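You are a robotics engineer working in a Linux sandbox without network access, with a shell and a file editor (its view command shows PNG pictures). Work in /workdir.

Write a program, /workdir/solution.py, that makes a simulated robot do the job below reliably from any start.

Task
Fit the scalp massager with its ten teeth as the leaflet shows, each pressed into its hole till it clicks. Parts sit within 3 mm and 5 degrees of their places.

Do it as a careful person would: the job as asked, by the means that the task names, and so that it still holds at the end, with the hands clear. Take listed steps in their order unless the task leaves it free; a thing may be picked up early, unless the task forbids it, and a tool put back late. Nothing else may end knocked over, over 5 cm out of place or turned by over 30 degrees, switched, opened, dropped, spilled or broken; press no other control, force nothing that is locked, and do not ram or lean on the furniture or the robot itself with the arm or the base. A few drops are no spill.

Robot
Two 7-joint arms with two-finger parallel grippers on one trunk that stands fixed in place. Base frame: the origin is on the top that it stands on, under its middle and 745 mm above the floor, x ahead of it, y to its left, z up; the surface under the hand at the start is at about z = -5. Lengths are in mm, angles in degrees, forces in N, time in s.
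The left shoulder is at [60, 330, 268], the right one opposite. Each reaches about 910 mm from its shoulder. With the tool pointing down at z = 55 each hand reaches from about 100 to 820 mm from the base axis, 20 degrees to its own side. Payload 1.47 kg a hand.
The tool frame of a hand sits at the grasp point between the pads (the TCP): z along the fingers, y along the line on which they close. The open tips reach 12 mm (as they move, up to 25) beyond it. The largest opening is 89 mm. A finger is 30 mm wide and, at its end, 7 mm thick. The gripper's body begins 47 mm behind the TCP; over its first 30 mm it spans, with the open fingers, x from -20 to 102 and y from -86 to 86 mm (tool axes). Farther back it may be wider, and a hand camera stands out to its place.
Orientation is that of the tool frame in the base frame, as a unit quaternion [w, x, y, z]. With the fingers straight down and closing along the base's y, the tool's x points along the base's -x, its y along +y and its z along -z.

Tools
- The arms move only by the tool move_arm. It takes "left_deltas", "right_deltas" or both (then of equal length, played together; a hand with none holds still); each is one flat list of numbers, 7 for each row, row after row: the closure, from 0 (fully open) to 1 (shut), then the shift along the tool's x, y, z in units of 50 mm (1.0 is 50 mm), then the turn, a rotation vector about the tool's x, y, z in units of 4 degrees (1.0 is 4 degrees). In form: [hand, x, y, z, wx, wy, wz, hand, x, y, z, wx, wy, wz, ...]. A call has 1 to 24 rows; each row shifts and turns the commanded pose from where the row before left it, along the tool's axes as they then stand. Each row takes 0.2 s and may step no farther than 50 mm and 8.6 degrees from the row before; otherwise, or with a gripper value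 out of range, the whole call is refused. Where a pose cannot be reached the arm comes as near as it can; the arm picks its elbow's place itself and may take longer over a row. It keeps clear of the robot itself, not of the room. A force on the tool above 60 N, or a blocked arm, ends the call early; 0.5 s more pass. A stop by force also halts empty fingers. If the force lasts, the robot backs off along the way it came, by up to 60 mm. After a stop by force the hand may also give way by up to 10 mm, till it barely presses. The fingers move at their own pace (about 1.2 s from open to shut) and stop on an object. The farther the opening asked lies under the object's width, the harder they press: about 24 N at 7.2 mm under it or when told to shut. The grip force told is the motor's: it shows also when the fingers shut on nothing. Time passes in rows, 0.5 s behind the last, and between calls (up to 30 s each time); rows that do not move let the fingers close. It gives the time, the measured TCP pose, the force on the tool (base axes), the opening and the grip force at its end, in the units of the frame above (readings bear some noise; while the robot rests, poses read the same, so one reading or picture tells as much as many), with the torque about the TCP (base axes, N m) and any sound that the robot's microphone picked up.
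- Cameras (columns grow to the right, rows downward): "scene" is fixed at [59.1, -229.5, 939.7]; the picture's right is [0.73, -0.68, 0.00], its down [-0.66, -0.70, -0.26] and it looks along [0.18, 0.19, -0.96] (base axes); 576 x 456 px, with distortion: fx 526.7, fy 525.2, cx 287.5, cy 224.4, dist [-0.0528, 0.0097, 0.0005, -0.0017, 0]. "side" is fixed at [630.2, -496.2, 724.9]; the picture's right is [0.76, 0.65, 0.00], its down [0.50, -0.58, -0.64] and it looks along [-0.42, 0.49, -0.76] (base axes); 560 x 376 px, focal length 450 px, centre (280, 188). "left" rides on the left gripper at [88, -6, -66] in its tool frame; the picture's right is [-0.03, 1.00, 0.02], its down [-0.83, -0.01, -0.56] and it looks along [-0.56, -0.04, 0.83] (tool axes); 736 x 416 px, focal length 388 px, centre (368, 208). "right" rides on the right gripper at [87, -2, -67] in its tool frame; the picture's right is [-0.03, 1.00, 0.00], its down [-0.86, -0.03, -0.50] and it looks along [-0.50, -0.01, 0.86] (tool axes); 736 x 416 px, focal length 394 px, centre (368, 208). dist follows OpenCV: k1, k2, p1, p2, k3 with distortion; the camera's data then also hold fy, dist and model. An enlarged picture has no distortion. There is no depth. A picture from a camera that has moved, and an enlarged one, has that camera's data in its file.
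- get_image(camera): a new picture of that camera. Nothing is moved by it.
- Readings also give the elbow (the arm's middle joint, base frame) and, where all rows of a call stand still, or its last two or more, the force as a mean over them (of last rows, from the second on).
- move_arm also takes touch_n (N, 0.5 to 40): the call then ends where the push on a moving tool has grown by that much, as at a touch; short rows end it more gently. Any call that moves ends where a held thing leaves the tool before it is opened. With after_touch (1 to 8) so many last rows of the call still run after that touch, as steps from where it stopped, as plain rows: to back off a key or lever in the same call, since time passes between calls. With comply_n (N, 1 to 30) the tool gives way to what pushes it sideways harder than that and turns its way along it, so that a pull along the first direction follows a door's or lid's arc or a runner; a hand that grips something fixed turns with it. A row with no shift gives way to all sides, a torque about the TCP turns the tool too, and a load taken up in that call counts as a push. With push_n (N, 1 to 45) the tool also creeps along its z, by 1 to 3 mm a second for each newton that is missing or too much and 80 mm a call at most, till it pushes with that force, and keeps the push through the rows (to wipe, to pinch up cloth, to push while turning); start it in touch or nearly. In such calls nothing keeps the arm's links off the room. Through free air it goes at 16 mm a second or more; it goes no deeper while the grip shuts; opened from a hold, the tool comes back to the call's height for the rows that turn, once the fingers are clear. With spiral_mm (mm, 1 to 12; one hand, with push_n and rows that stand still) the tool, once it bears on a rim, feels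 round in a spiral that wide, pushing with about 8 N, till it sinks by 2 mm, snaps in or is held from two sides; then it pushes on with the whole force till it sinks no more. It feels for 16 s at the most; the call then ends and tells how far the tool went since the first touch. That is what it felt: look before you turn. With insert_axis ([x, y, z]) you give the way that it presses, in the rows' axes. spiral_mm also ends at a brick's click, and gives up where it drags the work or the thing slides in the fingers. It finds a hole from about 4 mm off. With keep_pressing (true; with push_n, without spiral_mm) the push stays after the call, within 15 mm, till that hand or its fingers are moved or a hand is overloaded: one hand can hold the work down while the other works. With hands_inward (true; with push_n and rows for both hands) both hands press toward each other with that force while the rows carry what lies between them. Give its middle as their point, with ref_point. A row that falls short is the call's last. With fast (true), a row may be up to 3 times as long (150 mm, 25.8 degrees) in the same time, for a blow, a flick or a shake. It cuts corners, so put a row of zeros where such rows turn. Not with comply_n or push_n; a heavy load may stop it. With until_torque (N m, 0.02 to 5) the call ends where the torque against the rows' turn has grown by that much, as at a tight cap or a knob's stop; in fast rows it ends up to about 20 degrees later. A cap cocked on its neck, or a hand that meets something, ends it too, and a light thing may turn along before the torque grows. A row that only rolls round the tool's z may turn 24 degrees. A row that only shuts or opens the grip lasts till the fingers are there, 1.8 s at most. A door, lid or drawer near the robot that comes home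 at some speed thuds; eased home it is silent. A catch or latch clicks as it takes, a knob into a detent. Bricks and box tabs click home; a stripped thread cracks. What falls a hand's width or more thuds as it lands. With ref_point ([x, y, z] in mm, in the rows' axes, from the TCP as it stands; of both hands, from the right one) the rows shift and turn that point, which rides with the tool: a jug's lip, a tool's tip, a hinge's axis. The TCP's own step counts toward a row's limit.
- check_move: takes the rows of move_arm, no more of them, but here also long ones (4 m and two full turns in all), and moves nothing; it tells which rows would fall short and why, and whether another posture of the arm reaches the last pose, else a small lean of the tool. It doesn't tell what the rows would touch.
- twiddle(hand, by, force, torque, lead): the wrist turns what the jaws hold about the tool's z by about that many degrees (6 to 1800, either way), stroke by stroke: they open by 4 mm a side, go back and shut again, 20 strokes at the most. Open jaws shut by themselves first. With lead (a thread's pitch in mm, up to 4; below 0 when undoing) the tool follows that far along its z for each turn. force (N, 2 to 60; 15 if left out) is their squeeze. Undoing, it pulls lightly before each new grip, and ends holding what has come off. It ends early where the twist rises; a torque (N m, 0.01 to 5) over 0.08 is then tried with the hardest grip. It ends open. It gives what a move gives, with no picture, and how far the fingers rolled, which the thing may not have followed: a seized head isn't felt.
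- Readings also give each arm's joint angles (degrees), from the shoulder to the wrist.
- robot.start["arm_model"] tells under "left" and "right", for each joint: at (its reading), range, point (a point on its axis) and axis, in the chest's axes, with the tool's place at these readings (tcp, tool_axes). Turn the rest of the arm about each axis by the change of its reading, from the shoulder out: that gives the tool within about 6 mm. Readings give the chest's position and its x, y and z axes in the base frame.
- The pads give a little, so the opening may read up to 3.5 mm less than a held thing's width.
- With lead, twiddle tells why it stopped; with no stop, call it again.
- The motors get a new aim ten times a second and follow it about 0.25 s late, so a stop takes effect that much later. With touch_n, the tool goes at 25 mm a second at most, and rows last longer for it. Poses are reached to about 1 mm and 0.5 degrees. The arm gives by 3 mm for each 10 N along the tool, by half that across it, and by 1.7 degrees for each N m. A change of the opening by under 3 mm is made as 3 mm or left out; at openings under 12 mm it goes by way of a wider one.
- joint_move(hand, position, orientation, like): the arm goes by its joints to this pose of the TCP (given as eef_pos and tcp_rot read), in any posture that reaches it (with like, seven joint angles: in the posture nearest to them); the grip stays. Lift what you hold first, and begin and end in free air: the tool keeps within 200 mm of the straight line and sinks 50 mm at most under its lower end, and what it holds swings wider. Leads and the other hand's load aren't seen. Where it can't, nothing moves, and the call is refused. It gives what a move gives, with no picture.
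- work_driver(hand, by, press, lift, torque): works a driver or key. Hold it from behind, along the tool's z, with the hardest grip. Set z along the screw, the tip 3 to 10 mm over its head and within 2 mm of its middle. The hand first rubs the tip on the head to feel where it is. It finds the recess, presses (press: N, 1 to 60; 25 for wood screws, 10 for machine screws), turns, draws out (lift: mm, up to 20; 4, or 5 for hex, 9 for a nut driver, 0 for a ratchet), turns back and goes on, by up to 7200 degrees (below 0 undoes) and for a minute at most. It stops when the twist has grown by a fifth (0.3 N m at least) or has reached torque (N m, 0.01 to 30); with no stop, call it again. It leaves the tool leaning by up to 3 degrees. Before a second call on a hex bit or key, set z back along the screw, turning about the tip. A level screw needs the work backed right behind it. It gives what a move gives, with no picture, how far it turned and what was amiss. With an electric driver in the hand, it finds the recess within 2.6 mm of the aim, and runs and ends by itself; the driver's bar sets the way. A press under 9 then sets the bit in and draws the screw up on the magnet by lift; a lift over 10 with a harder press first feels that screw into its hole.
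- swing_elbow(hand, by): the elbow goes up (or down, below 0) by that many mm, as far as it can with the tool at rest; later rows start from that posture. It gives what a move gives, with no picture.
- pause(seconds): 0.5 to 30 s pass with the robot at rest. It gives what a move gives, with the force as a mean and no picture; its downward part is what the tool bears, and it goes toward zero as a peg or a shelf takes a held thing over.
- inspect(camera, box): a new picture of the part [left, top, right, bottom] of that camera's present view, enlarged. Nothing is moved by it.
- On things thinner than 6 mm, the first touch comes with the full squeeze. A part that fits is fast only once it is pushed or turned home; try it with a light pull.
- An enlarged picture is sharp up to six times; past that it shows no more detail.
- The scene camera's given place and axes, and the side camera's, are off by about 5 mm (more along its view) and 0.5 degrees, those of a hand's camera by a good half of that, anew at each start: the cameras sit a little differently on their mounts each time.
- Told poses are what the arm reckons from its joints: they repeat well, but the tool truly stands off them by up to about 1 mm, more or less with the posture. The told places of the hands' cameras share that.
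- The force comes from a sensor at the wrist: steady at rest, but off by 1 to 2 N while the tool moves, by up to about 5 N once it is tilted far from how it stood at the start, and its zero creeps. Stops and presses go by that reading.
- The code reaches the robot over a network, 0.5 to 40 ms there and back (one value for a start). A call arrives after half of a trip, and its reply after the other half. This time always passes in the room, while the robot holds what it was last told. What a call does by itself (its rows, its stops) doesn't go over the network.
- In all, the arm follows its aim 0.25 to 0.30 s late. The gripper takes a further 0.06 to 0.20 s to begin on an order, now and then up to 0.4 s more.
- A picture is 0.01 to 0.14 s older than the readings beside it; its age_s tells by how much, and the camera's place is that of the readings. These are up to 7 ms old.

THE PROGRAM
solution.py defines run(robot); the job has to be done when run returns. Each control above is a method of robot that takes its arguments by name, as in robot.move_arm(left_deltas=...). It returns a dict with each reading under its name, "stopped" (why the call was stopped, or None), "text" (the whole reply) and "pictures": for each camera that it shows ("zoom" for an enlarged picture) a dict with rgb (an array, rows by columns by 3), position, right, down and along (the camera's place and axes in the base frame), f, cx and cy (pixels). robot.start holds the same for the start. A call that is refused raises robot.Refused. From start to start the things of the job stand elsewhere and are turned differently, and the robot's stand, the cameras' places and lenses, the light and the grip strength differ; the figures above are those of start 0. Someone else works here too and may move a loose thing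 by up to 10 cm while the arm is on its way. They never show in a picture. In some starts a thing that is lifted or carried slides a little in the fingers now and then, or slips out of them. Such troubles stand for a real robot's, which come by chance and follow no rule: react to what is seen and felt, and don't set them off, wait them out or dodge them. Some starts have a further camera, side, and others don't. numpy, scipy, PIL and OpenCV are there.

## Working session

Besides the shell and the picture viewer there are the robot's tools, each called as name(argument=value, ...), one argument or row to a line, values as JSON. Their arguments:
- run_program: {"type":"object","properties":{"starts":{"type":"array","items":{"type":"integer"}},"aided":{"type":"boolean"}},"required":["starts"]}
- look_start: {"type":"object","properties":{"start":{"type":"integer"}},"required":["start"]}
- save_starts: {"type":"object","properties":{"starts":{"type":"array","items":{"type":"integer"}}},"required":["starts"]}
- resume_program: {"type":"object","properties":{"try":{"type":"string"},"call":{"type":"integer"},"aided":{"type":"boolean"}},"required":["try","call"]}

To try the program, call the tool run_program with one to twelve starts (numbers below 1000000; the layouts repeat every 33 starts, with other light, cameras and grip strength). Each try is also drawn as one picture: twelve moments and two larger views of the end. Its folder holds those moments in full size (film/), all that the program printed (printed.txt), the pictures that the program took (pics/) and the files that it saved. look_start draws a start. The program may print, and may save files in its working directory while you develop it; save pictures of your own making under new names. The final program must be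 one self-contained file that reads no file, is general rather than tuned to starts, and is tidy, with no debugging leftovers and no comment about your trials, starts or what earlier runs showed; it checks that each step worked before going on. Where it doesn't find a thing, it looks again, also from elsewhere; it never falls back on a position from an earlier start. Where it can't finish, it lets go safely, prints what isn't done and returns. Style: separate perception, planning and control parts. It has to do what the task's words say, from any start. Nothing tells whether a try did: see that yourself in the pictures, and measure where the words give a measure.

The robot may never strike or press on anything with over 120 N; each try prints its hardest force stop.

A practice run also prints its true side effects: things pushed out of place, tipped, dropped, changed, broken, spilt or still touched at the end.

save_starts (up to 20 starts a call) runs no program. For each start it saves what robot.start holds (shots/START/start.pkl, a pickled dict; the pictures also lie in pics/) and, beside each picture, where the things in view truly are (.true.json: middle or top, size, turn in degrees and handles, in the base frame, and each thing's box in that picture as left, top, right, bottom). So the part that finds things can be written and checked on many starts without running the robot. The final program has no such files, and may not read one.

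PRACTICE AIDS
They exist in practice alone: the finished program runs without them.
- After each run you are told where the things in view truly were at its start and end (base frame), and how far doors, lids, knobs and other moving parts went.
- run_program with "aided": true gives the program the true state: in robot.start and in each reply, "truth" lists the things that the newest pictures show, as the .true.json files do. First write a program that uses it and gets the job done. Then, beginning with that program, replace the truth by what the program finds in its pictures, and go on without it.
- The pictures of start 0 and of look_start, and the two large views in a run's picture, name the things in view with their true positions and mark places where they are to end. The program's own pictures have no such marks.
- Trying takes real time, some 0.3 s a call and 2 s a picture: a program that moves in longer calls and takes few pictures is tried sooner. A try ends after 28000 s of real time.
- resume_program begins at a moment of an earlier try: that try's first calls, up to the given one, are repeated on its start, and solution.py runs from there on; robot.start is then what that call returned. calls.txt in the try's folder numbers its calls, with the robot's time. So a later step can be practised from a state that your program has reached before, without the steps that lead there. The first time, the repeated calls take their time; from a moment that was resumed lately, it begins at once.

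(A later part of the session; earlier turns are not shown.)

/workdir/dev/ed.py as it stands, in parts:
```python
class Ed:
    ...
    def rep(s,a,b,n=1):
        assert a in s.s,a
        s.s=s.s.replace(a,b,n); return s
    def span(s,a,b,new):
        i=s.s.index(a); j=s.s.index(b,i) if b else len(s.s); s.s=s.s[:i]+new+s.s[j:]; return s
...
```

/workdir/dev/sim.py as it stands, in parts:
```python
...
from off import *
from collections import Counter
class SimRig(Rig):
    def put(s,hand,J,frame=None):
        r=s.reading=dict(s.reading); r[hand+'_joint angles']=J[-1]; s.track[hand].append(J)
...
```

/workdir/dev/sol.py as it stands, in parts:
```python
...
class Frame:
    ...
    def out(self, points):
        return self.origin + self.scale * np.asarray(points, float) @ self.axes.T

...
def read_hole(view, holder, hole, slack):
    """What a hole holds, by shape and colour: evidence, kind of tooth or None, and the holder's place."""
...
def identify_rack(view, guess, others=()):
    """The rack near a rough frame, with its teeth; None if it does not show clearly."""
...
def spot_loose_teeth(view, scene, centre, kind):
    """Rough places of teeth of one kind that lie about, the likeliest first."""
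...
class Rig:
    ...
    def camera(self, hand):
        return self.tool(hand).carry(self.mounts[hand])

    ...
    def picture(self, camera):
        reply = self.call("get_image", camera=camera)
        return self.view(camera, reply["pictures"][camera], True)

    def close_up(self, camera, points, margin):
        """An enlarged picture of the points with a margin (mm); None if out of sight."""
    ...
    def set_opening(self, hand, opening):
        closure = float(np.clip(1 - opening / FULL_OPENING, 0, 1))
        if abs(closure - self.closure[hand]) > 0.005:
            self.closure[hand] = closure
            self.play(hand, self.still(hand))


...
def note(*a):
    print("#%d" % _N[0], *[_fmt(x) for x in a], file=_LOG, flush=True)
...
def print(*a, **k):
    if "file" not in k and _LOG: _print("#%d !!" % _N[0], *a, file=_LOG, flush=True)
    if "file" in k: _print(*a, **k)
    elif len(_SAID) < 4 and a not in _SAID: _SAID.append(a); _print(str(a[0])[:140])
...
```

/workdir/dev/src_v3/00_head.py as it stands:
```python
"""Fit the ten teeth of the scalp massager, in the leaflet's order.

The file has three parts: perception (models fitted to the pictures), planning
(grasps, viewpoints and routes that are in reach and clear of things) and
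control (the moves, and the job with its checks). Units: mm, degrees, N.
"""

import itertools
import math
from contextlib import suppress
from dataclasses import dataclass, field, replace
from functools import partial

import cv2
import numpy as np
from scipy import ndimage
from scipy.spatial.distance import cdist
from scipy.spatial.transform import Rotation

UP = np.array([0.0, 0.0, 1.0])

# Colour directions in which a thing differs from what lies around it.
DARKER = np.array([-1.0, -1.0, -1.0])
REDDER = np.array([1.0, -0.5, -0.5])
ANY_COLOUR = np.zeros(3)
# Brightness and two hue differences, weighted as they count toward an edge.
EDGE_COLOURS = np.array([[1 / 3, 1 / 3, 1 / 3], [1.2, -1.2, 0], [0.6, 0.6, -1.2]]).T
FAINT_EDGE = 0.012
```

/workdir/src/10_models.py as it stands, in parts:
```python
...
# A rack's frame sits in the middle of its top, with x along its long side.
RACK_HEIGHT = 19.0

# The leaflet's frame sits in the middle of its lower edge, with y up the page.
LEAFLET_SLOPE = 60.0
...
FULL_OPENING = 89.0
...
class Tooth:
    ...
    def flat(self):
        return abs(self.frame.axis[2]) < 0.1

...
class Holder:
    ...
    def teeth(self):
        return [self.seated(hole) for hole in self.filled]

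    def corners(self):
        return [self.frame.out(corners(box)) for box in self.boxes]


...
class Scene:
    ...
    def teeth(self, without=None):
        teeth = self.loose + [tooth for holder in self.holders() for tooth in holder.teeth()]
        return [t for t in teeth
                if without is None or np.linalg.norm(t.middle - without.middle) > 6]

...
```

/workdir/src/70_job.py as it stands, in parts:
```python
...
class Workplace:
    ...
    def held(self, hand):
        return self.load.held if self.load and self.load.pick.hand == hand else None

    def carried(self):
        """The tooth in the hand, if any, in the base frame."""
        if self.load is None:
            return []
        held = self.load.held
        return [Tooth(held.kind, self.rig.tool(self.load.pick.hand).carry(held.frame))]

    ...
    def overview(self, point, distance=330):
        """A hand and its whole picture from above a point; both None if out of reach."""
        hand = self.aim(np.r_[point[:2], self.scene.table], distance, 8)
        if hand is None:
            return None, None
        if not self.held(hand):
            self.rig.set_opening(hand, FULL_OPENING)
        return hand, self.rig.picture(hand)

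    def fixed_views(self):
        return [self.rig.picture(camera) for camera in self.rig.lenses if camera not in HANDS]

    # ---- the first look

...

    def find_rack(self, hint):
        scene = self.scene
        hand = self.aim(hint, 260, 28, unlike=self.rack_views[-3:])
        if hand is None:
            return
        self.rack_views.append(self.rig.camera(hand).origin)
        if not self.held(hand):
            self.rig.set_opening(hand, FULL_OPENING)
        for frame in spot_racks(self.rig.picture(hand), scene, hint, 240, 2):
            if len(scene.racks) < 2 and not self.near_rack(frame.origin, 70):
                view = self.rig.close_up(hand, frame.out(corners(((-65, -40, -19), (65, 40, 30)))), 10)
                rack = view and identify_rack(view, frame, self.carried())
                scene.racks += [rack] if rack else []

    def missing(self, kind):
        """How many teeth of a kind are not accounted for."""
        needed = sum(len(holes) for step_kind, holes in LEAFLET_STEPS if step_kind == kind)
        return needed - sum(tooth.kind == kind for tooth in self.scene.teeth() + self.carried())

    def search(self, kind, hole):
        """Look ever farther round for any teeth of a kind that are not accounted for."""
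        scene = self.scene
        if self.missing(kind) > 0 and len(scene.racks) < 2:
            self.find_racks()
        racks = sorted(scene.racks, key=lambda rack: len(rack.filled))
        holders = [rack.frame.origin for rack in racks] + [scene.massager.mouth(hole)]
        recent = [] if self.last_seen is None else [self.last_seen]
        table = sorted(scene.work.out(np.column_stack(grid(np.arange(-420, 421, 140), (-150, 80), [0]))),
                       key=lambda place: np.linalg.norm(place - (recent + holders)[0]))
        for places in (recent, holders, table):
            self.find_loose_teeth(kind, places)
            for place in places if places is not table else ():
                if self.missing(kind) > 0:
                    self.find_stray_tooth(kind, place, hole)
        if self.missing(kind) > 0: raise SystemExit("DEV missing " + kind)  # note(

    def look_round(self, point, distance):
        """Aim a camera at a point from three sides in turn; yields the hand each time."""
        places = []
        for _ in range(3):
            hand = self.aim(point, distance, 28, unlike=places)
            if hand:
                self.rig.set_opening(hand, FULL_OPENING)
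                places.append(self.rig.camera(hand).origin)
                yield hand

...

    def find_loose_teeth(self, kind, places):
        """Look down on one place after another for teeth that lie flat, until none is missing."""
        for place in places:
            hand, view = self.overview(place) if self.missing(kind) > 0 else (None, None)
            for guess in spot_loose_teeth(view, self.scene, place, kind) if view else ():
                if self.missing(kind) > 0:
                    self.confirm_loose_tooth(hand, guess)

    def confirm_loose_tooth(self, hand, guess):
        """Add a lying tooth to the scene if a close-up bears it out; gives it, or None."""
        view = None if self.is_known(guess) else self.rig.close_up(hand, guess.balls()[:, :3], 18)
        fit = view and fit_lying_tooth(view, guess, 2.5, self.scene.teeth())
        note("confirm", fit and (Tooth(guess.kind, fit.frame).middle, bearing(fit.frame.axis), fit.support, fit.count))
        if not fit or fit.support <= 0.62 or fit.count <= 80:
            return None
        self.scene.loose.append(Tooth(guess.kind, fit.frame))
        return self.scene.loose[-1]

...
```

View /workdir/runs/041_start329/v058_right.png

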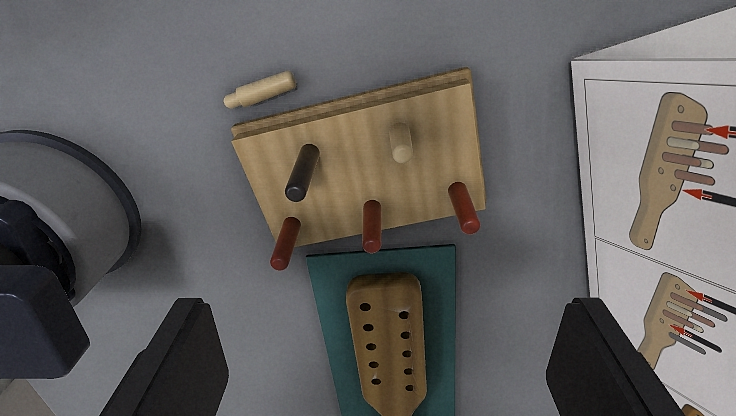

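```bash
cd /workdir/dev; cp -r ../src src_v4; python - <<'E'
from ed import Ed
with Ed('00_head.py') as e:
    e.rep("from contextlib import suppress\n","from collections import Counter\nfrom contextlib import suppress\n")
with Ed('10_models.py') as e:
    e.rep("RACK_HEIGHT = 19.0\n","RACK_HEIGHT = 19.0\nRACK_WITH_TEETH = ((-65, -40, -19), (65, 40, 30))\n")
with Ed('70_job.py') as e:
    e.rep('''                view = self.rig.close_up(hand, frame.out(corners(((-65, -40, -19), (65, 40, 30)))), 10)
                rack = view and identify_rack(view, frame, self.carried())
                scene.racks += [rack] if rack else []
''','''                view = self.rig.close_up(hand, frame.out(corners(RACK_WITH_TEETH)), 10)
                rack = view and identify_rack(view, frame, self.carried())
                if rack:
                    scene.racks.append(rack)
                    found.append((rack, view))
        for rack, view in found:
            self.check_slots(rack, [view])

    def check_slots(self, rack, views=()):
        """Look from one side after another until each slot that seems empty shows its rim or a tooth."""
        unclear = {slot: Counter() for slot in rack.holes if slot not in rack.filled}
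        points = rack.frame.out(corners(RACK_WITH_TEETH))
        more = (self.rig.close_up(hand, points, 10) for hand in self.look_round(rack.frame.origin, 230))
        for view in filter(None, itertools.chain(views, more)) if unclear else ():
            for slot, votes in list(unclear.items()):
                evidence, kind, _ = read_hole(view, rack, slot, 2.0)
                note("slot", slot, kind, evidence)
                votes[kind] += max(evidence - 0.5, 0)
                if votes[kind] > 0.35:
                    del unclear[slot]
                    rack.filled.update({slot: kind} if kind else {})
            if not unclear:
                return
''')
    e.rep('''    def find_rack(self, hint):
        scene = self.scene
''','''    def find_rack(self, hint):
        """Add the racks that show near a point to the scene, with their teeth."""
        scene, found = self.scene, []
''')
    e.rep('''        self.rack_views.append(self.rig.camera(hand).origin)
        if not self.held(hand):
            self.rig.set_opening(hand, FULL_OPENING)
''','''        self.rack_views.append(self.rig.camera(hand).origin)
        self.clear_view(hand)
''')
    e.rep('''            return None, None
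        if not self.held(hand):
            self.rig.set_opening(hand, FULL_OPENING)
        return hand, self.rig.picture(hand)
''','''            return None, None
        self.clear_view(hand)
        return hand, self.rig.picture(hand)

    def clear_view(self, hand):
        """Take the fingers out of their camera's way, unless they hold a tooth."""
        if not self.held(hand):
            self.rig.set_opening(hand, FULL_OPENING)
''')
    e.rep('''            if hand:
                self.rig.set_opening(hand, FULL_OPENING)
                places.append''','''            if hand:
                self.clear_view(hand)
                places.append''')
    e.span('''        for places in (recent, holders, table):''','''        if self.missing(kind) > 0: raise SystemExit''','''        lying, stray = partial(self.find_loose_teeth, kind), partial(self.find_stray_tooth, kind, hole=hole)
        for look, targets in ((lying, recent), (stray, recent), (lying, holders), (self.check_slots, racks),
                              (stray, holders), (lying, table)):
            for target in targets:
                if self.missing(kind) > 0:
                    look(target)
''')
    e.span('''    def find_loose_teeth(self''','''    def confirm_loose_tooth''','''    def find_loose_teeth(self, kind, place):
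        """Look down on a place for teeth that lie flat."""
        hand, view = self.overview(place)
        for guess in spot_loose_teeth(view, self.scene, place, kind) if view else ():
            if self.missing(kind) > 0:
                self.confirm_loose_tooth(hand, guess)

''')
E
python final.py; sh build.sh; grep -n "find_loose_teeth" ../src/*; grep -n -B12 -A6 'fell short' ../runs/041_start307/log.txt | cut -c1-220; grep -n -B8 -A3 'not where it was' ../runs/041_start318/log.txt | cut -c1-220
```

```text
unused: ['run']
undefined: set()
2803 lines; long: []
[]
../src/70_job.py:416:        lying, stray = partial(self.find_loose_teeth, kind), partial(self.find_stray_tooth, kind, hole=hole)
../src/70_job.py:461:    def find_loose_teeth(self, kind, place):
33-#35 option Pick left 3.8 [-19.6 206.2 20.6 171.9 -7.7 -54.5] 24.0 [-12.7 0 20.5] True
34-#36 park right 10.8 0.025 [337.1 -169.8 390.0 -90.0]
35-#39   check left hand would fall short: row 18 (row 18: the arm would meet the robot's body; short by 4.0 mm and 1.0 degrees; another posture of the arm reaches t
36-#40   check left hand would fall short: row 18 (row 18: the arm would meet the robot's body; short by 46.0 mm and 5.0 degrees; another posture of the arm reaches 
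37-#41   check left hand would fall short: row 18 (row 18: the arm would meet the robot's body; short by 56.0 mm and 9.0 degrees; another posture of the arm reaches 
38-#41 option Pick left 4.0 [-21.6 206.5 20.6 171.9 -7.7 -54.5] 24.0 [-12.7 0 20.5] True
39-#42   check left hand would fall short: row 18 (row 18: the arm would meet the robot's body; short by 4.0 mm and 1.0 degrees; another posture of the arm reaches t
40-#43   check left hand would fall short: row 18 (row 18: the arm would meet the robot's body; short by 46.0 mm and 5.0 degrees; another posture of the arm reaches 
41-#44   check left hand would fall short: row 18 (row 18: the arm would meet the robot's body; short by 56.0 mm and 9.0 degrees; another posture of the arm reaches 
42-#44 option Pick right 6.6 [4.3 202.8 21.7 351.9 7.0 49.5] 24.0 [-12.4 0 20.9] False
43-#46 posture left -46.7 0.472 46.7 [0 0 0] 1.8
44-#49 lying [[-0.695 204.5 -0.807] 171.9 0.817 150]
45:#50 !! At hole 3 of the far row: the right arm fell short of its goal.
46-#50 option Option right 0.932 [101.1 130.3 209.1 315.0 21.2 21.2] None  
47-#51 posture left -46.7 0.472 46.7 [0 0 0] 2.0
48-#55 fingers right 0.692 [-0.545 -2.4 -5.0]
49-#55 candidate short 0.997 [-0.849 204.6 -1.4] 172.5
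50-#55 candidate short 0.472 [-14.6 204.6 -1.4] 15.0
51-#55 candidate short 0.467 [12.9 200.8 -1.4] 150.0
30-#36 candidate short 0.492 [207.0 275.4 4.9] 142.5
31-#36 candidate short 0.485 [337.7 253.0 4.9] 97.5
32-#36 candidate short 0.478 [230.7 266.7 4.9] 142.5
33-#37 confirm [[219.2 270.2 3.8] 161.7 0.858 149]
34-#38 confirm [[340.1 265.9 3.8] -102.8 0.887 151]
35-#38 option Pick left 4.9 [339.3 262.2 23.9 77.2 0 0] 24.0 [-0 0 20.1] False
36-#39 park right 9.2 0.008 [432.4 -115.1 390.0 -90.0]
37-#45 lying [[339.2 264.9 3.8] 78.1 0.055 121]
38:#45 !! At hole 3 of the far row: the loose tooth is not where it was.
39-#45 option Option left 0.114 [326.2 281.0 233.8 90.0 -15.0 0] None  
40-#49 candidate short 0.974 [409.8 249.5 4.9] 67.5
41-#49 candidate short 0.537 [404.8 238.3 4.9] 52.5
```

```bash
cd /workdir/runs; python - <<'E'
import glob,collections
L=collections.defaultdict(list)
for d in sorted(glob.glob('0*_start*')):
    r,s=d.split('_start')
    try: t=open(d+'/printed.txt').read()
    except: continue
    if 'All ten' in t or (glob.glob(d+'/log.txt') and 'All ten' in open(d+'/log.txt').read()): L[int(s)%33].append(int(r))
for i in range(33): print(i,L[i])
E
```

```text
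0 [24, 33]
1 [33, 41]
2 [25, 30, 35]
3 [35, 41]
4 [25, 30]
5 [35, 41]
6 [25]
7 [30, 41]
8 [30]
9 [17]
10 [33, 41]
11 [18]
12 [17, 25, 35, 41]
13 [17, 30]
14 [17, 26, 30]
15 [32, 33]
16 [24, 32, 32, 35, 35, 41]
17 [24, 33, 37, 37, 40, 40, 40, 40, 40, 40]
18 [32, 35]
19 [26]
20 [26]
21 [26, 33, 35, 41]
22 [17, 32]
23 [26, 35, 41]
24 [24]
25 [24, 25, 33, 35]
26 [24]
27 [32, 32, 33, 33, 41]
28 [24, 30]
29 [24, 33]
30 [24]
31 [24]
32 [24]
```

run_program(
  starts=[329,336,339,341,349,350,352,354,356,360,361,362],
)

```text
start 329: the program ran to its end; ended at 537 s after 398 calls; force stops 0; side effects: none; picture: runs/042_start329/film.png
truly, at the start (base frame, mm): long wooden tooth middle [226.0, -345.0, 35.0], turned 88.0 degrees; medium wooden tooth middle [276.0, -336.0, 31.0], turned 117.0 degrees; short wooden tooth middle [150.0, 78.0, 0.0], turned 17.0 degrees; medium wooden tooth middle [261.0, 23.0, 31.0], turned -3.0 degrees; long wooden tooth middle [208.0, -391.0, 35.0], turned -122.0 degrees; long wooden tooth middle [258.0, -383.0, 35.0], turned -116.0 degrees; medium wooden tooth middle [162.0, 0.0, 31.0], turned -42.0 degrees; short wooden tooth middle [227.0, 59.0, 27.0], turned -176.0 degrees; medium wooden tooth middle [212.0, 11.0, 31.0], turned -97.0 degrees; long wooden tooth middle [177.0, 47.0, 35.0], turned -138.0 degrees; leaflet middle [479.0, -87.0, 134.0], turned -72.0 degrees; wooden massager back middle [228.0, -162.0, 7.0], turned -85.0 degrees; tooth rack middle [207.0, 32.0, 5.0], turned 103.0 degrees; green rubber mat middle [228.0, -163.0, -3.0], turned -85.0 degrees
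truly, at the end (base frame, mm): long wooden tooth middle [207.0, -70.0, 36.0], turned -176.0 degrees; medium wooden tooth middle [212.0, -130.0, 32.0], turned -148.0 degrees; short wooden tooth middle [238.0, -118.0, 27.0], turned 35.0 degrees; medium wooden tooth middle [236.0, -97.0, 32.0], turned 91.0 degrees; long wooden tooth middle [214.0, -150.0, 36.0], turned 2.0 degrees; long wooden tooth middle [241.0, -158.0, 36.0], turned -7.0 degrees; medium wooden tooth middle [209.0, -90.0, 32.0], turned -6.0 degrees; short wooden tooth middle [211.0, -110.0, 27.0], turned 159.0 degrees; medium wooden tooth middle [240.0, -138.0, 32.0], turned -152.0 degrees; long wooden tooth middle [234.0, -77.0, 36.0], turned 1.0 degrees; wooden massager back middle [228.0, -163.0, 8.0], turned -85.0 degrees; green rubber mat middle [228.0, -163.0, -3.0], turned -85.0 degrees; tooth rack middle [207.0, 32.0, 5.0], turned 103.0 degrees; leaflet middle [479.0, -87.0, 134.0], turned -72.0 degrees; tooth rack middle [255.0, -362.0, 5.0], turned 100.0 degrees
All ten teeth have clicked home.

start 336: the program ran to its end; ended at 555 s after 416 calls; force stops 0; side effects: none; picture: runs/042_start336/film.png
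truly, at the start (base frame, mm): long wooden tooth middle [230.0, 88.0, 33.0], turned -49.0 degrees; medium wooden tooth middle [309.0, -290.0, 29.0], turned 31.0 degrees; short wooden tooth middle [185.0, 61.0, -1.0], turned -62.0 degrees; medium wooden tooth middle [275.0, 107.0, 29.0], turned -73.0 degrees; long wooden tooth middle [192.0, 116.0, 33.0], turned -137.0 degrees; long wooden tooth middle [356.0, -278.0, 33.0], turned 162.0 degrees; medium wooden tooth middle [343.0, -323.0, 29.0], turned -131.0 degrees; short wooden tooth middle [375.0, 69.0, -1.0], turned 157.0 degrees; medium wooden tooth middle [282.0, 155.0, 29.0], turned 143.0 degrees; long wooden tooth middle [237.0, 135.0, 33.0], turned -129.0 degrees; leaflet middle [539.0, -110.0, 125.0], turned -78.0 degrees; tooth rack middle [245.0, 117.0, 4.0], turned -67.0 degrees; tooth rack middle [314.0, -310.0, 4.0], turned -76.0 degrees; wooden massager back middle [267.0, -95.0, 6.0], turned -82.0 degrees; green rubber mat middle [268.0, -96.0, -4.0], turned -82.0 degrees; muslin middle [239.0, 395.0, 16.0], its own corners [[324.0, 351.0, -5.0], [285.0, 459.0, -4.0], [183.0, 441.0, -5.0], [220.0, 267.0, -5.0]], 21% lying open
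truly, at the end (base frame, mm): long wooden tooth middle [281.0, -88.0, 34.0], turned -72.0 degrees; medium wooden tooth middle [252.0, -62.0, 29.0], turned -67.0 degrees; short wooden tooth middle [250.0, -43.0, 25.0], turned -145.0 degrees; medium wooden tooth middle [274.0, -30.0, 29.0], turned 9.0 degrees; long wooden tooth middle [254.0, -81.0, 34.0], turned -160.0 degrees; long wooden tooth middle [272.0, -11.0, 34.0], turned -137.0 degrees; medium wooden tooth middle [248.0, -23.0, 29.0], turned -54.0 degrees; short wooden tooth middle [276.0, -49.0, 25.0], turned -67.0 degrees; medium wooden tooth middle [278.0, -69.0, 29.0], turned 86.0 degrees; long wooden tooth middle [245.0, -4.0, 34.0], turned -14.0 degrees; wooden massager back middle [268.0, -93.0, 6.0], turned -83.0 degrees; green rubber mat middle [268.0, -96.0, -4.0], turned -82.0 degrees; tooth rack middle [245.0, 117.0, 4.0], turned -67.0 degrees; leaflet middle [539.0, -110.0, 125.0], turned -78.0 degrees; tooth rack middle [314.0, -310.0, 4.0], turned -76.0 degrees
At hole 3 of the near row: the loose tooth is not where it was.
All ten teeth have clicked home.

start 339: the program ran to its end; ended at 578 s after 429 calls; force stops 0; side effects: none; picture: runs/042_start339/film.png
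truly, at the start (base frame, mm): long wooden tooth middle [294.0, -279.0, 29.0], turned -60.0 degrees; medium wooden tooth middle [342.0, -273.0, 25.0], turned 100.0 degrees; short wooden tooth middle [277.0, 46.0, -4.0], turned -92.0 degrees; medium wooden tooth middle [322.0, -316.0, 25.0], turned 167.0 degrees; long wooden tooth middle [390.0, -268.0, 29.0], turned -54.0 degrees; long wooden tooth middle [370.0, -311.0, 29.0], turned 57.0 degrees; medium wooden tooth middle [306.0, 124.0, 25.0], turned -77.0 degrees; short wooden tooth middle [280.0, 164.0, -4.0], turned 81.0 degrees; medium wooden tooth middle [257.0, 122.0, 25.0], turned -79.0 degrees; long wooden tooth middle [283.0, 82.0, 29.0], turned 48.0 degrees; leaflet middle [531.0, -89.0, 126.0], turned -90.0 degrees; tooth rack middle [344.0, -294.0, 0.0], turned -84.0 degrees; wooden massager back middle [291.0, -90.0, 3.0], turned -79.0 degrees; green rubber mat middle [291.0, -91.0, -7.0], turned -79.0 degrees; tooth rack middle [258.0, 102.0, 0.0], turned -88.0 degrees; muslin middle [237.0, 398.0, 12.0], its own corners [[324.0, 358.0, -9.0], [279.0, 465.0, -8.0], [178.0, 441.0, -9.0], [225.0, 269.0, -9.0]], 21% lying open
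truly, at the end (base frame, mm): long wooden tooth middle [277.0, -79.0, 30.0], turned -171.0 degrees; medium wooden tooth middle [266.0, -23.0, 26.0], turned -129.0 degrees; short wooden tooth middle [270.0, -41.0, 22.0], turned 115.0 degrees; medium wooden tooth middle [273.0, -60.0, 26.0], turned 102.0 degrees; long wooden tooth middle [290.0, -9.0, 30.0], turned -42.0 degrees; long wooden tooth middle [263.0, -4.0, 30.0], turned -174.0 degrees; medium wooden tooth middle [293.0, -27.0, 26.0], turned -7.0 degrees; short wooden tooth middle [296.0, -46.0, 22.0], turned -80.0 degrees; medium wooden tooth middle [300.0, -65.0, 26.0], turned -98.0 degrees; long wooden tooth middle [303.0, -84.0, 30.0], turned 26.0 degrees; wooden massager back middle [291.0, -90.0, 3.0], turned -80.0 degrees; green rubber mat middle [291.0, -91.0, -7.0], turned -79.0 degrees; tooth rack middle [258.0, 102.0, 0.0], turned -88.0 degrees; leaflet middle [531.0, -89.0, 126.0], turned -90.0 degrees; tooth rack middle [344.0, -294.0, 0.0], turned -84.0 degrees
At hole 3 of the near row: the left arm was stopped on its way (stopped in row 11 (left hand): the held thing left the tool; the commanded p
At hole 3 of the near row: the tooth slipped out of the fingers.
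At hole 3 of the near row: the left arm was stopped on its way (stopped in row 1 (left hand): the held thing left the tool; the commanded po
All ten teeth have clicked home.

start 341: the program ran to its end; ended at 574 s after 398 calls; force stops 0; side effects: none; picture: runs/042_start341/film.png
truly, at the start (base frame, mm): long wooden tooth middle [310.0, -366.0, 32.0], turned -179.0 degrees; medium wooden tooth middle [250.0, 104.0, 27.0], turned -156.0 degrees; short wooden tooth middle [178.0, 36.0, -3.0], turned -140.0 degrees; medium wooden tooth middle [286.0, -322.0, 27.0], turned 60.0 degrees; long wooden tooth middle [349.0, 87.0, 32.0], turned -26.0 degrees; long wooden tooth middle [317.0, 50.0, 32.0], turned -118.0 degrees; medium wooden tooth middle [337.0, -325.0, 27.0], turned -5.0 degrees; short wooden tooth middle [216.0, 122.0, -3.0], turned -110.0 degrees; medium wooden tooth middle [299.0, 96.0, 27.0], turned -124.0 degrees; long wooden tooth middle [268.0, 58.0, 32.0], turned 168.0 degrees; leaflet middle [527.0, -123.0, 132.0], turned -104.0 degrees; tooth rack middle [285.0, -343.0, 2.0], turned -93.0 degrees; tooth rack middle [296.0, 75.0, 2.0], turned -99.0 degrees; wooden massager back middle [308.0, -123.0, 5.0], turned -95.0 degrees; green rubber mat middle [308.0, -124.0, -6.0], turned -95.0 degrees; muslin middle [314.0, 363.0, 13.0], its own corners [[392.0, 307.0, -7.0], [368.0, 420.0, -6.0], [264.0, 415.0, -7.0], [278.0, 238.0, -7.0]], 21% lying open
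truly, at the end (base frame, mm): long wooden tooth middle [296.0, -107.0, 33.0], turned 40.0 degrees; medium wooden tooth middle [323.0, -100.0, 29.0], turned 167.0 degrees; short wooden tooth middle [325.0, -80.0, 24.0], turned 41.0 degrees; medium wooden tooth middle [297.0, -88.0, 29.0], turned 114.0 degrees; long wooden tooth middle [328.0, -40.0, 33.0], turned 43.0 degrees; long wooden tooth middle [321.0, -120.0, 33.0], turned -48.0 degrees; medium wooden tooth middle [301.0, -48.0, 29.0], turned 19.0 degrees; short wooden tooth middle [299.0, -68.0, 24.0], turned 59.0 degrees; medium wooden tooth middle [326.0, -60.0, 29.0], turned 66.0 degrees; long wooden tooth middle [303.0, -28.0, 33.0], turned -107.0 degrees; wooden massager back middle [307.0, -122.0, 5.0], turned -95.0 degrees; green rubber mat middle [308.0, -124.0, -6.0], turned -95.0 degrees; muslin middle [314.0, 363.0, 13.0], its own corners [[392.0, 307.0, -7.0], [368.0, 420.0, -6.0], [264.0, 415.0, -7.0], [278.0, 238.0, -7.0]], 21% lying open; leaflet middle [527.0, -123.0, 132.0], turned -104.0 degrees; tooth rack middle [296.0, 75.0, 2.0], turned -99.0 degrees; tooth rack middle [285.0, -343.0, 2.0], turned -93.0 degrees
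At hole 3 of the far row: the fingers did not get the loose tooth.
All ten teeth have clicked home.

start 349: the program ran to its end; ended at 706 s after 492 calls; force stops 0; side effects: none; picture: runs/042_start349/film.png
truly, at the start (base frame, mm): long wooden tooth middle [176.0, -104.0, 26.0], turned -121.0 degrees; medium wooden tooth middle [325.0, 323.0, 23.0], turned 70.0 degrees; short wooden tooth middle [209.0, 263.0, -4.0], turned -68.0 degrees; medium wooden tooth middle [263.0, -79.0, 23.0], turned 7.0 degrees; long wooden tooth middle [280.0, 325.0, 26.0], turned -166.0 degrees; long wooden tooth middle [252.0, -121.0, 26.0], turned -177.0 degrees; medium wooden tooth middle [301.0, 287.0, 23.0], turned -5.0 degrees; short wooden tooth middle [201.0, 334.0, -4.0], turned -99.0 degrees; medium wooden tooth middle [220.0, -91.0, 23.0], turned -22.0 degrees; long wooden tooth middle [208.0, -134.0, 26.0], turned -94.0 degrees; leaflet middle [482.0, -27.0, 117.0], turned -100.0 degrees; wooden massager back middle [279.0, 106.0, 2.0], turned -92.0 degrees; green rubber mat middle [279.0, 105.0, -7.0], turned -92.0 degrees; muslin middle [326.0, 590.0, 12.0], its own corners [[399.0, 529.0, -8.0], [385.0, 643.0, -7.0], [281.0, 647.0, -8.0], [280.0, 469.0, -8.0]], 21% lying open; tooth rack middle [225.0, -109.0, 0.0], turned -74.0 degrees; tooth rack middle [279.0, 306.0, 0.0], turned -92.0 degrees
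truly, at the end (base frame, mm): long wooden tooth middle [299.0, 106.0, 27.0], turned 103.0 degrees; medium wooden tooth middle [276.0, 168.0, 24.0], turned -6.0 degrees; short wooden tooth middle [299.0, 141.0, 20.0], turned -61.0 degrees; medium wooden tooth middle [300.0, 159.0, 24.0], turned 37.0 degrees; long wooden tooth middle [275.0, 115.0, 27.0], turned 102.0 degrees; long wooden tooth middle [300.0, 177.0, 27.0], turned -146.0 degrees; medium wooden tooth middle [276.0, 133.0, 24.0], turned -76.0 degrees; short wooden tooth middle [276.0, 151.0, 20.0], turned -169.0 degrees; medium wooden tooth middle [299.0, 123.0, 24.0], turned -171.0 degrees; long wooden tooth middle [277.0, 186.0, 27.0], turned 114.0 degrees; wooden massager back middle [287.0, 103.0, 2.0], turned -91.0 degrees; green rubber mat middle [279.0, 105.0, -7.0], turned -92.0 degrees; leaflet middle [482.0, -27.0, 117.0], turned -100.0 degrees; tooth rack middle [279.0, 306.0, 0.0], turned -92.0 degrees; tooth rack middle [225.0, -109.0, 0.0], turned -74.0 degrees
At hole 3 of the near row: the left arm fell short of its goal.
All ten teeth have clicked home.

start 350: the program ran to its end; ended at 489 s after 373 calls; force stops 0; side effects: none; picture: runs/042_start350/film.png
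truly, at the start (base frame, mm): long wooden tooth middle [297.0, 32.0, 36.0], turned 41.0 degrees; medium wooden tooth middle [331.0, -379.0, 32.0], turned 8.0 degrees; short wooden tooth middle [318.0, 76.0, 28.0], turned 4.0 degrees; medium wooden tooth middle [219.0, 65.0, 32.0], turned -2.0 degrees; long wooden tooth middle [268.0, 70.0, 36.0], turned -98.0 degrees; long wooden tooth middle [380.0, -371.0, 36.0], turned -142.0 degrees; medium wooden tooth middle [349.0, -334.0, 32.0], turned 70.0 degrees; short wooden tooth middle [179.0, 45.0, 2.0], turned -81.0 degrees; medium wooden tooth middle [398.0, -326.0, 32.0], turned -69.0 degrees; long wooden tooth middle [300.0, -342.0, 36.0], turned 138.0 degrees; leaflet middle [537.0, -239.0, 127.0], turned -78.0 degrees; tooth rack middle [352.0, -355.0, 7.0], turned -81.0 degrees; tooth rack middle [270.0, 50.0, 7.0], turned -84.0 degrees; wooden massager back middle [310.0, -155.0, 10.0], turned -79.0 degrees; green rubber mat middle [311.0, -156.0, -1.0], turned -79.0 degrees; muslin middle [257.0, 333.0, 18.0], its own corners [[344.0, 293.0, -2.0], [299.0, 399.0, -1.0], [198.0, 375.0, -2.0], [244.0, 203.0, -2.0]], 21% lying open
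truly, at the end (base frame, mm): long wooden tooth middle [309.0, -72.0, 37.0], turned -158.0 degrees; medium wooden tooth middle [293.0, -126.0, 33.0], turned -56.0 degrees; short wooden tooth middle [289.0, -106.0, 29.0], turned -28.0 degrees; medium wooden tooth middle [320.0, -130.0, 33.0], turned -82.0 degrees; long wooden tooth middle [281.0, -68.0, 37.0], turned 120.0 degrees; long wooden tooth middle [324.0, -150.0, 37.0], turned 141.0 degrees; medium wooden tooth middle [285.0, -87.0, 33.0], turned -158.0 degrees; short wooden tooth middle [316.0, -111.0, 29.0], turned 147.0 degrees; medium wooden tooth middle [312.0, -92.0, 33.0], turned -28.0 degrees; long wooden tooth middle [297.0, -145.0, 37.0], turned -121.0 degrees; wooden massager back middle [312.0, -156.0, 10.0], turned -79.0 degrees; green rubber mat middle [311.0, -156.0, -1.0], turned -79.0 degrees; tooth rack middle [271.0, 50.0, 7.0], turned -84.0 degrees; leaflet middle [537.0, -239.0, 127.0], turned -78.0 degrees; tooth rack middle [352.0, -355.0, 7.0], turned -81.0 degrees; muslin middle [257.0, 333.0, 18.0], its own corners [[344.0, 293.0, -2.0], [299.0, 399.0, -1.0], [198.0, 375.0, -2.0], [244.0, 203.0, -2.0]], 21% lying open
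All ten teeth have clicked home.

start 352: the program ran to its end; ended at 715 s after 460 calls; force stops 0; side effects: none; picture: runs/042_start352/film.png
truly, at the start (base frame, mm): long wooden tooth middle [298.0, 9.0, 38.0], turned -52.0 degrees; medium wooden tooth middle [323.0, -32.0, 34.0], turned 122.0 degrees; short wooden tooth middle [281.0, 337.0, 5.0], turned 82.0 degrees; medium wooden tooth middle [308.0, 427.0, 34.0], turned -129.0 degrees; long wooden tooth middle [210.0, 413.0, 38.0], turned 102.0 degrees; long wooden tooth middle [347.0, 9.0, 38.0], turned -2.0 degrees; medium wooden tooth middle [289.0, 383.0, 34.0], turned -59.0 degrees; short wooden tooth middle [310.0, 327.0, 5.0], turned -82.0 degrees; medium wooden tooth middle [259.0, 420.0, 34.0], turned 53.0 degrees; long wooden tooth middle [240.0, 376.0, 38.0], turned -150.0 degrees; tooth rack middle [298.0, -12.0, 9.0], turned -90.0 degrees; leaflet middle [552.0, 203.0, 128.0], turned -83.0 degrees; yellow coarse sieve middle [1.0, 804.0, 11.0], turned -85.0 degrees; orange rice basket middle [81.0, 858.0, 20.0], turned -37.0 degrees; wooden massager back middle [280.0, 183.0, 12.0], turned -90.0 degrees; green rubber mat middle [280.0, 182.0, 2.0], turned -90.0 degrees
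truly, at the end (base frame, mm): long wooden tooth middle [295.0, 264.0, 39.0], turned -142.0 degrees; medium wooden tooth middle [294.0, 245.0, 35.0], turned -58.0 degrees; short wooden tooth middle [269.0, 235.0, 31.0], turned 44.0 degrees; medium wooden tooth middle [294.0, 206.0, 35.0], turned 108.0 degrees; long wooden tooth middle [268.0, 196.0, 39.0], turned -19.0 degrees; long wooden tooth middle [294.0, 186.0, 39.0], turned -107.0 degrees; medium wooden tooth middle [269.0, 255.0, 35.0], turned -164.0 degrees; short wooden tooth middle [294.0, 225.0, 31.0], turned -16.0 degrees; medium wooden tooth middle [268.0, 216.0, 35.0], turned -67.0 degrees; long wooden tooth middle [269.0, 274.0, 39.0], turned 105.0 degrees; wooden massager back middle [281.0, 183.0, 12.0], turned -91.0 degrees; green rubber mat middle [280.0, 182.0, 2.0], turned -90.0 degrees; yellow coarse sieve middle [1.0, 804.0, 11.0], turned -85.0 degrees; tooth rack middle [262.0, 400.0, 9.0], turned -82.0 degrees; tooth rack middle [298.0, -12.0, 9.0], turned -90.0 degrees; leaflet middle [552.0, 203.0, 128.0], turned -83.0 degrees
All ten teeth have clicked home.

start 354: the program ran to its end; ended at 549 s after 395 calls; force stops 0; side effects: none; picture: runs/042_start354/film.png
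truly, at the start (base frame, mm): long wooden tooth middle [202.0, 102.0, 36.0], turned 175.0 degrees; medium wooden tooth middle [168.0, -354.0, 31.0], turned 47.0 degrees; short wooden tooth middle [238.0, 2.0, 2.0], turned -9.0 degrees; medium wooden tooth middle [250.0, 95.0, 31.0], turned -58.0 degrees; long wooden tooth middle [265.0, -347.0, 36.0], turned -103.0 degrees; long wooden tooth middle [243.0, -390.0, 36.0], turned 10.0 degrees; medium wooden tooth middle [220.0, 58.0, 31.0], turned 153.0 degrees; short wooden tooth middle [172.0, 65.0, 27.0], turned -80.0 degrees; medium wooden tooth middle [216.0, -351.0, 31.0], turned 78.0 degrees; long wooden tooth middle [195.0, -393.0, 36.0], turned -67.0 degrees; leaflet middle [476.0, -112.0, 121.0], turned -109.0 degrees; wooden massager back middle [203.0, -152.0, 9.0], turned -89.0 degrees; tooth rack middle [199.0, 82.0, 7.0], turned -98.0 degrees; green rubber mat middle [203.0, -153.0, -1.0], turned -89.0 degrees
truly, at the end (base frame, mm): long wooden tooth middle [213.0, -69.0, 36.0], turned -49.0 degrees; medium wooden tooth middle [189.0, -118.0, 32.0], turned 154.0 degrees; short wooden tooth middle [214.0, -108.0, 28.0], turned 2.0 degrees; medium wooden tooth middle [214.0, -127.0, 32.0], turned -117.0 degrees; long wooden tooth middle [215.0, -146.0, 36.0], turned 3.0 degrees; long wooden tooth middle [188.0, -60.0, 36.0], turned 116.0 degrees; medium wooden tooth middle [214.0, -88.0, 32.0], turned 4.0 degrees; short wooden tooth middle [188.0, -98.0, 28.0], turned -123.0 degrees; medium wooden tooth middle [188.0, -79.0, 32.0], turned 168.0 degrees; long wooden tooth middle [189.0, -137.0, 36.0], turned 55.0 degrees; wooden massager back middle [202.0, -150.0, 9.0], turned -89.0 degrees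; green rubber mat middle [203.0, -153.0, -1.0], turned -89.0 degrees; tooth rack middle [199.0, 82.0, 7.0], turned -98.0 degrees; tooth rack middle [218.0, -371.0, 7.0], turned -86.0 degrees; leaflet middle [476.0, -112.0, 121.0], turned -109.0 degrees
All ten teeth have clicked home.

start 356: the program ran to its end; ended at 741 s after 469 calls; force stops 0; side effects: none; picture: runs/042_start356/film.png
truly, at the start (base frame, mm): long wooden tooth middle [215.0, 318.0, 32.0], turned 5.0 degrees; medium wooden tooth middle [252.0, -63.0, 28.0], turned 175.0 degrees; short wooden tooth middle [337.0, 305.0, -3.0], turned -122.0 degrees; medium wooden tooth middle [265.0, 307.0, 28.0], turned -116.0 degrees; long wooden tooth middle [250.0, 355.0, 32.0], turned -84.0 degrees; long wooden tooth middle [225.0, -105.0, 32.0], turned 91.0 degrees; medium wooden tooth middle [173.0, -103.0, 28.0], turned 3.0 degrees; short wooden tooth middle [149.0, -59.0, 23.0], turned -157.0 degrees; medium wooden tooth middle [201.0, -61.0, 28.0], turned 110.0 degrees; long wooden tooth middle [301.0, 342.0, 32.0], turned -92.0 degrees; leaflet middle [469.0, 98.0, 118.0], turned -91.0 degrees; tooth rack middle [245.0, 334.0, 2.0], turned -104.0 degrees; wooden massager back middle [216.0, 116.0, 4.0], turned -98.0 degrees; muslin middle [326.0, 594.0, 13.0], its own corners [[395.0, 528.0, -8.0], [389.0, 643.0, -7.0], [285.0, 654.0, -8.0], [272.0, 476.0, -8.0]], 21% lying open; green rubber mat middle [216.0, 115.0, -6.0], turned -98.0 degrees; tooth rack middle [200.0, -83.0, 2.0], turned -93.0 degrees
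truly, at the end (base frame, mm): long wooden tooth middle [205.0, 131.0, 33.0], turned -82.0 degrees; medium wooden tooth middle [240.0, 177.0, 29.0], turned -174.0 degrees; short wooden tooth middle [236.0, 157.0, 25.0], turned -40.0 degrees; medium wooden tooth middle [215.0, 191.0, 29.0], turned 174.0 degrees; long wooden tooth middle [218.0, 211.0, 33.0], turned -174.0 degrees; medium wooden tooth middle [208.0, 151.0, 29.0], turned -128.0 degrees; short wooden tooth middle [211.0, 171.0, 25.0], turned 104.0 degrees; medium wooden tooth middle [233.0, 136.0, 29.0], turned -79.0 degrees; long wooden tooth middle [230.0, 116.0, 33.0], turned 155.0 degrees; wooden massager back middle [216.0, 115.0, 4.0], turned -99.0 degrees; green rubber mat middle [216.0, 115.0, -6.0], turned -98.0 degrees; tooth rack middle [245.0, 334.0, 2.0], turned -104.0 degrees; leaflet middle [469.0, 98.0, 118.0], turned -91.0 degrees; tooth rack middle [199.0, -83.0, 2.0], turned -92.0 degrees; yellow coarse sieve middle [76.0, 821.0, 4.0], turned -43.0 degrees; orange rice basket middle [133.0, 740.0, 11.0], turned -81.0 degrees
All ten teeth have clicked home.

start 360: the program ran to its end; ended at 593 s after 410 calls; force stops 0; side effects: none; picture: runs/042_start360/film.png
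truly, at the start (base frame, mm): long wooden tooth middle [359.0, 346.0, 38.0], turned 31.0 degrees; medium wooden tooth middle [328.0, 384.0, 34.0], turned 165.0 degrees; short wooden tooth middle [283.0, 413.0, 4.0], turned 70.0 degrees; medium wooden tooth middle [351.0, -51.0, 34.0], turned 56.0 degrees; long wooden tooth middle [251.0, -47.0, 38.0], turned -140.0 degrees; long wooden tooth middle [378.0, 391.0, 38.0], turned 178.0 degrees; medium wooden tooth middle [274.0, -90.0, 34.0], turned -35.0 degrees; short wooden tooth middle [333.0, 307.0, 4.0], turned 173.0 degrees; medium wooden tooth middle [325.0, -92.0, 34.0], turned -2.0 degrees; long wooden tooth middle [301.0, -49.0, 38.0], turned -93.0 degrees; leaflet middle [533.0, 48.0, 129.0], turned -86.0 degrees; tooth rack middle [300.0, -70.0, 9.0], turned -92.0 degrees; tooth rack middle [331.0, 363.0, 9.0], turned -82.0 degrees; wooden massager back middle [310.0, 127.0, 12.0], turned -97.0 degrees; green rubber mat middle [310.0, 126.0, 1.0], turned -97.0 degrees; muslin middle [384.0, 639.0, 20.0], its own corners [[456.0, 575.0, 0.0], [445.0, 690.0, 1.0], [341.0, 697.0, 0.0], [335.0, 519.0, 0.0]], 21% lying open
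truly, at the end (base frame, mm): long wooden tooth middle [301.0, 142.0, 40.0], turned -65.0 degrees; medium wooden tooth middle [303.0, 161.0, 35.0], turned 82.0 degrees; short wooden tooth middle [331.0, 168.0, 31.0], turned -142.0 degrees; medium wooden tooth middle [333.0, 188.0, 35.0], turned 107.0 degrees; long wooden tooth middle [311.0, 221.0, 40.0], turned -116.0 degrees; long wooden tooth middle [326.0, 129.0, 40.0], turned 66.0 degrees; medium wooden tooth middle [309.0, 201.0, 35.0], turned -45.0 degrees; short wooden tooth middle [306.0, 181.0, 31.0], turned 172.0 degrees; medium wooden tooth middle [328.0, 148.0, 35.0], turned 157.0 degrees; long wooden tooth middle [336.0, 207.0, 40.0], turned -55.0 degrees; wooden massager back middle [312.0, 127.0, 12.0], turned -97.0 degrees; green rubber mat middle [310.0, 126.0, 1.0], turned -97.0 degrees; leaflet middle [533.0, 48.0, 129.0], turned -86.0 degrees; tooth rack middle [300.0, -70.0, 9.0], turned -92.0 degrees; tooth rack middle [331.0, 364.0, 9.0], turned -82.0 degrees
All ten teeth have clicked home.

start 361: the program ran to its end; ended at 594 s after 464 calls; force stops 0; side effects: none; picture: runs/042_start361/film.png
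truly, at the start (base frame, mm): long wooden tooth middle [208.0, 149.0, 33.0], turned -111.0 degrees; medium wooden tooth middle [292.0, -275.0, 30.0], turned -30.0 degrees; short wooden tooth middle [330.0, -297.0, 26.0], turned 168.0 degrees; medium wooden tooth middle [279.0, 123.0, 30.0], turned 160.0 degrees; long wooden tooth middle [251.0, 156.0, 33.0], turned 157.0 degrees; long wooden tooth middle [369.0, -275.0, 33.0], turned 160.0 degrees; medium wooden tooth middle [295.0, 163.0, 30.0], turned 78.0 degrees; short wooden tooth middle [187.0, 97.0, 3.0], turned -33.0 degrees; medium wooden tooth middle [331.0, -254.0, 30.0], turned 59.0 degrees; long wooden tooth middle [370.0, -232.0, 33.0], turned 97.0 degrees; leaflet middle [483.0, 109.0, 128.0], turned -75.0 degrees; tooth rack middle [340.0, -270.0, 8.0], turned -61.0 degrees; wooden massager back middle [302.0, -55.0, 10.0], turned -82.0 degrees; green rubber mat middle [302.0, -56.0, 1.0], turned -82.0 degrees; tooth rack middle [254.0, 138.0, 8.0], turned -81.0 degrees; muslin middle [222.0, 422.0, 20.0], its own corners [[310.0, 383.0, -1.0], [264.0, 489.0, 0.0], [163.0, 464.0, -1.0], [212.0, 293.0, -1.0]], 21% lying open
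truly, at the end (base frame, mm): long wooden tooth middle [297.0, -45.0, 35.0], turned -132.0 degrees; medium wooden tooth middle [295.0, -28.0, 31.0], turned -158.0 degrees; short wooden tooth middle [293.0, -10.0, 27.0], turned -127.0 degrees; medium wooden tooth middle [315.0, 1.0, 31.0], turned -44.0 degrees; long wooden tooth middle [289.0, 25.0, 35.0], turned -75.0 degrees; long wooden tooth middle [321.0, -51.0, 35.0], turned 96.0 degrees; medium wooden tooth middle [319.0, -34.0, 31.0], turned 10.0 degrees; short wooden tooth middle [317.0, -16.0, 27.0], turned 157.0 degrees; medium wooden tooth middle [291.0, 7.0, 31.0], turned 156.0 degrees; long wooden tooth middle [313.0, 19.0, 35.0], turned 135.0 degrees; wooden massager back middle [310.0, -56.0, 10.0], turned -83.0 degrees; green rubber mat middle [302.0, -56.0, 1.0], turned -82.0 degrees; leaflet middle [483.0, 109.0, 128.0], turned -75.0 degrees; tooth rack middle [254.0, 138.0, 8.0], turned -81.0 degrees; yellow coarse sieve middle [-115.0, 546.0, 11.0], turned -65.0 degrees; tooth rack middle [340.0, -270.0, 8.0], turned -61.0 degrees
All ten teeth have clicked home.

start 362: the program ran to its end; ended at 592 s after 431 calls; force stops 0; side effects: none; picture: runs/042_start362/film.png
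truly, at the start (base frame, mm): long wooden tooth middle [226.0, -345.0, 35.0], turned 88.0 degrees; medium wooden tooth middle [276.0, -336.0, 31.0], turned 117.0 degrees; short wooden tooth middle [150.0, 78.0, 0.0], turned 17.0 degrees; medium wooden tooth middle [261.0, 23.0, 31.0], turned -3.0 degrees; long wooden tooth middle [208.0, -391.0, 35.0], turned -122.0 degrees; long wooden tooth middle [258.0, -383.0, 35.0], turned -116.0 degrees; medium wooden tooth middle [162.0, 0.0, 31.0], turned -42.0 degrees; short wooden tooth middle [227.0, 59.0, 27.0], turned -176.0 degrees; medium wooden tooth middle [212.0, 11.0, 31.0], turned -97.0 degrees; long wooden tooth middle [177.0, 47.0, 35.0], turned -138.0 degrees; leaflet middle [479.0, -87.0, 134.0], turned -72.0 degrees; tooth rack middle [207.0, 32.0, 5.0], turned 103.0 degrees; wooden massager back middle [228.0, -162.0, 7.0], turned -85.0 degrees; green rubber mat middle [228.0, -163.0, -3.0], turned -85.0 degrees; muslin middle [223.0, 329.0, 16.0], its own corners [[306.0, 280.0, -4.0], [272.0, 391.0, -3.0], [169.0, 377.0, -4.0], [198.0, 202.0, -4.0]], 21% lying open
truly, at the end (base frame, mm): long wooden tooth middle [205.0, -66.0, 36.0], turned -176.0 degrees; medium wooden tooth middle [211.0, -126.0, 32.0], turned -144.0 degrees; short wooden tooth middle [236.0, -114.0, 27.0], turned 51.0 degrees; medium wooden tooth middle [235.0, -93.0, 32.0], turned 93.0 degrees; long wooden tooth middle [213.0, -146.0, 36.0], turned -13.0 degrees; long wooden tooth middle [240.0, -154.0, 36.0], turned -6.0 degrees; medium wooden tooth middle [207.0, -86.0, 32.0], turned -21.0 degrees; short wooden tooth middle [209.0, -106.0, 27.0], turned 158.0 degrees; medium wooden tooth middle [238.0, -134.0, 32.0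], turned -152.0 degrees; long wooden tooth middle [233.0, -73.0, 36.0], turned 2.0 degrees; wooden massager back middle [227.0, -159.0, 8.0], turned -85.0 degrees; green rubber mat middle [228.0, -163.0, -3.0], turned -85.0 degrees; tooth rack middle [207.0, 32.0, 5.0], turned 103.0 degrees; leaflet middle [479.0, -87.0, 134.0], turned -72.0 degrees; tooth rack middle [255.0, -362.0, 5.0], turned 100.0 degrees
All ten teeth have clicked home.
```

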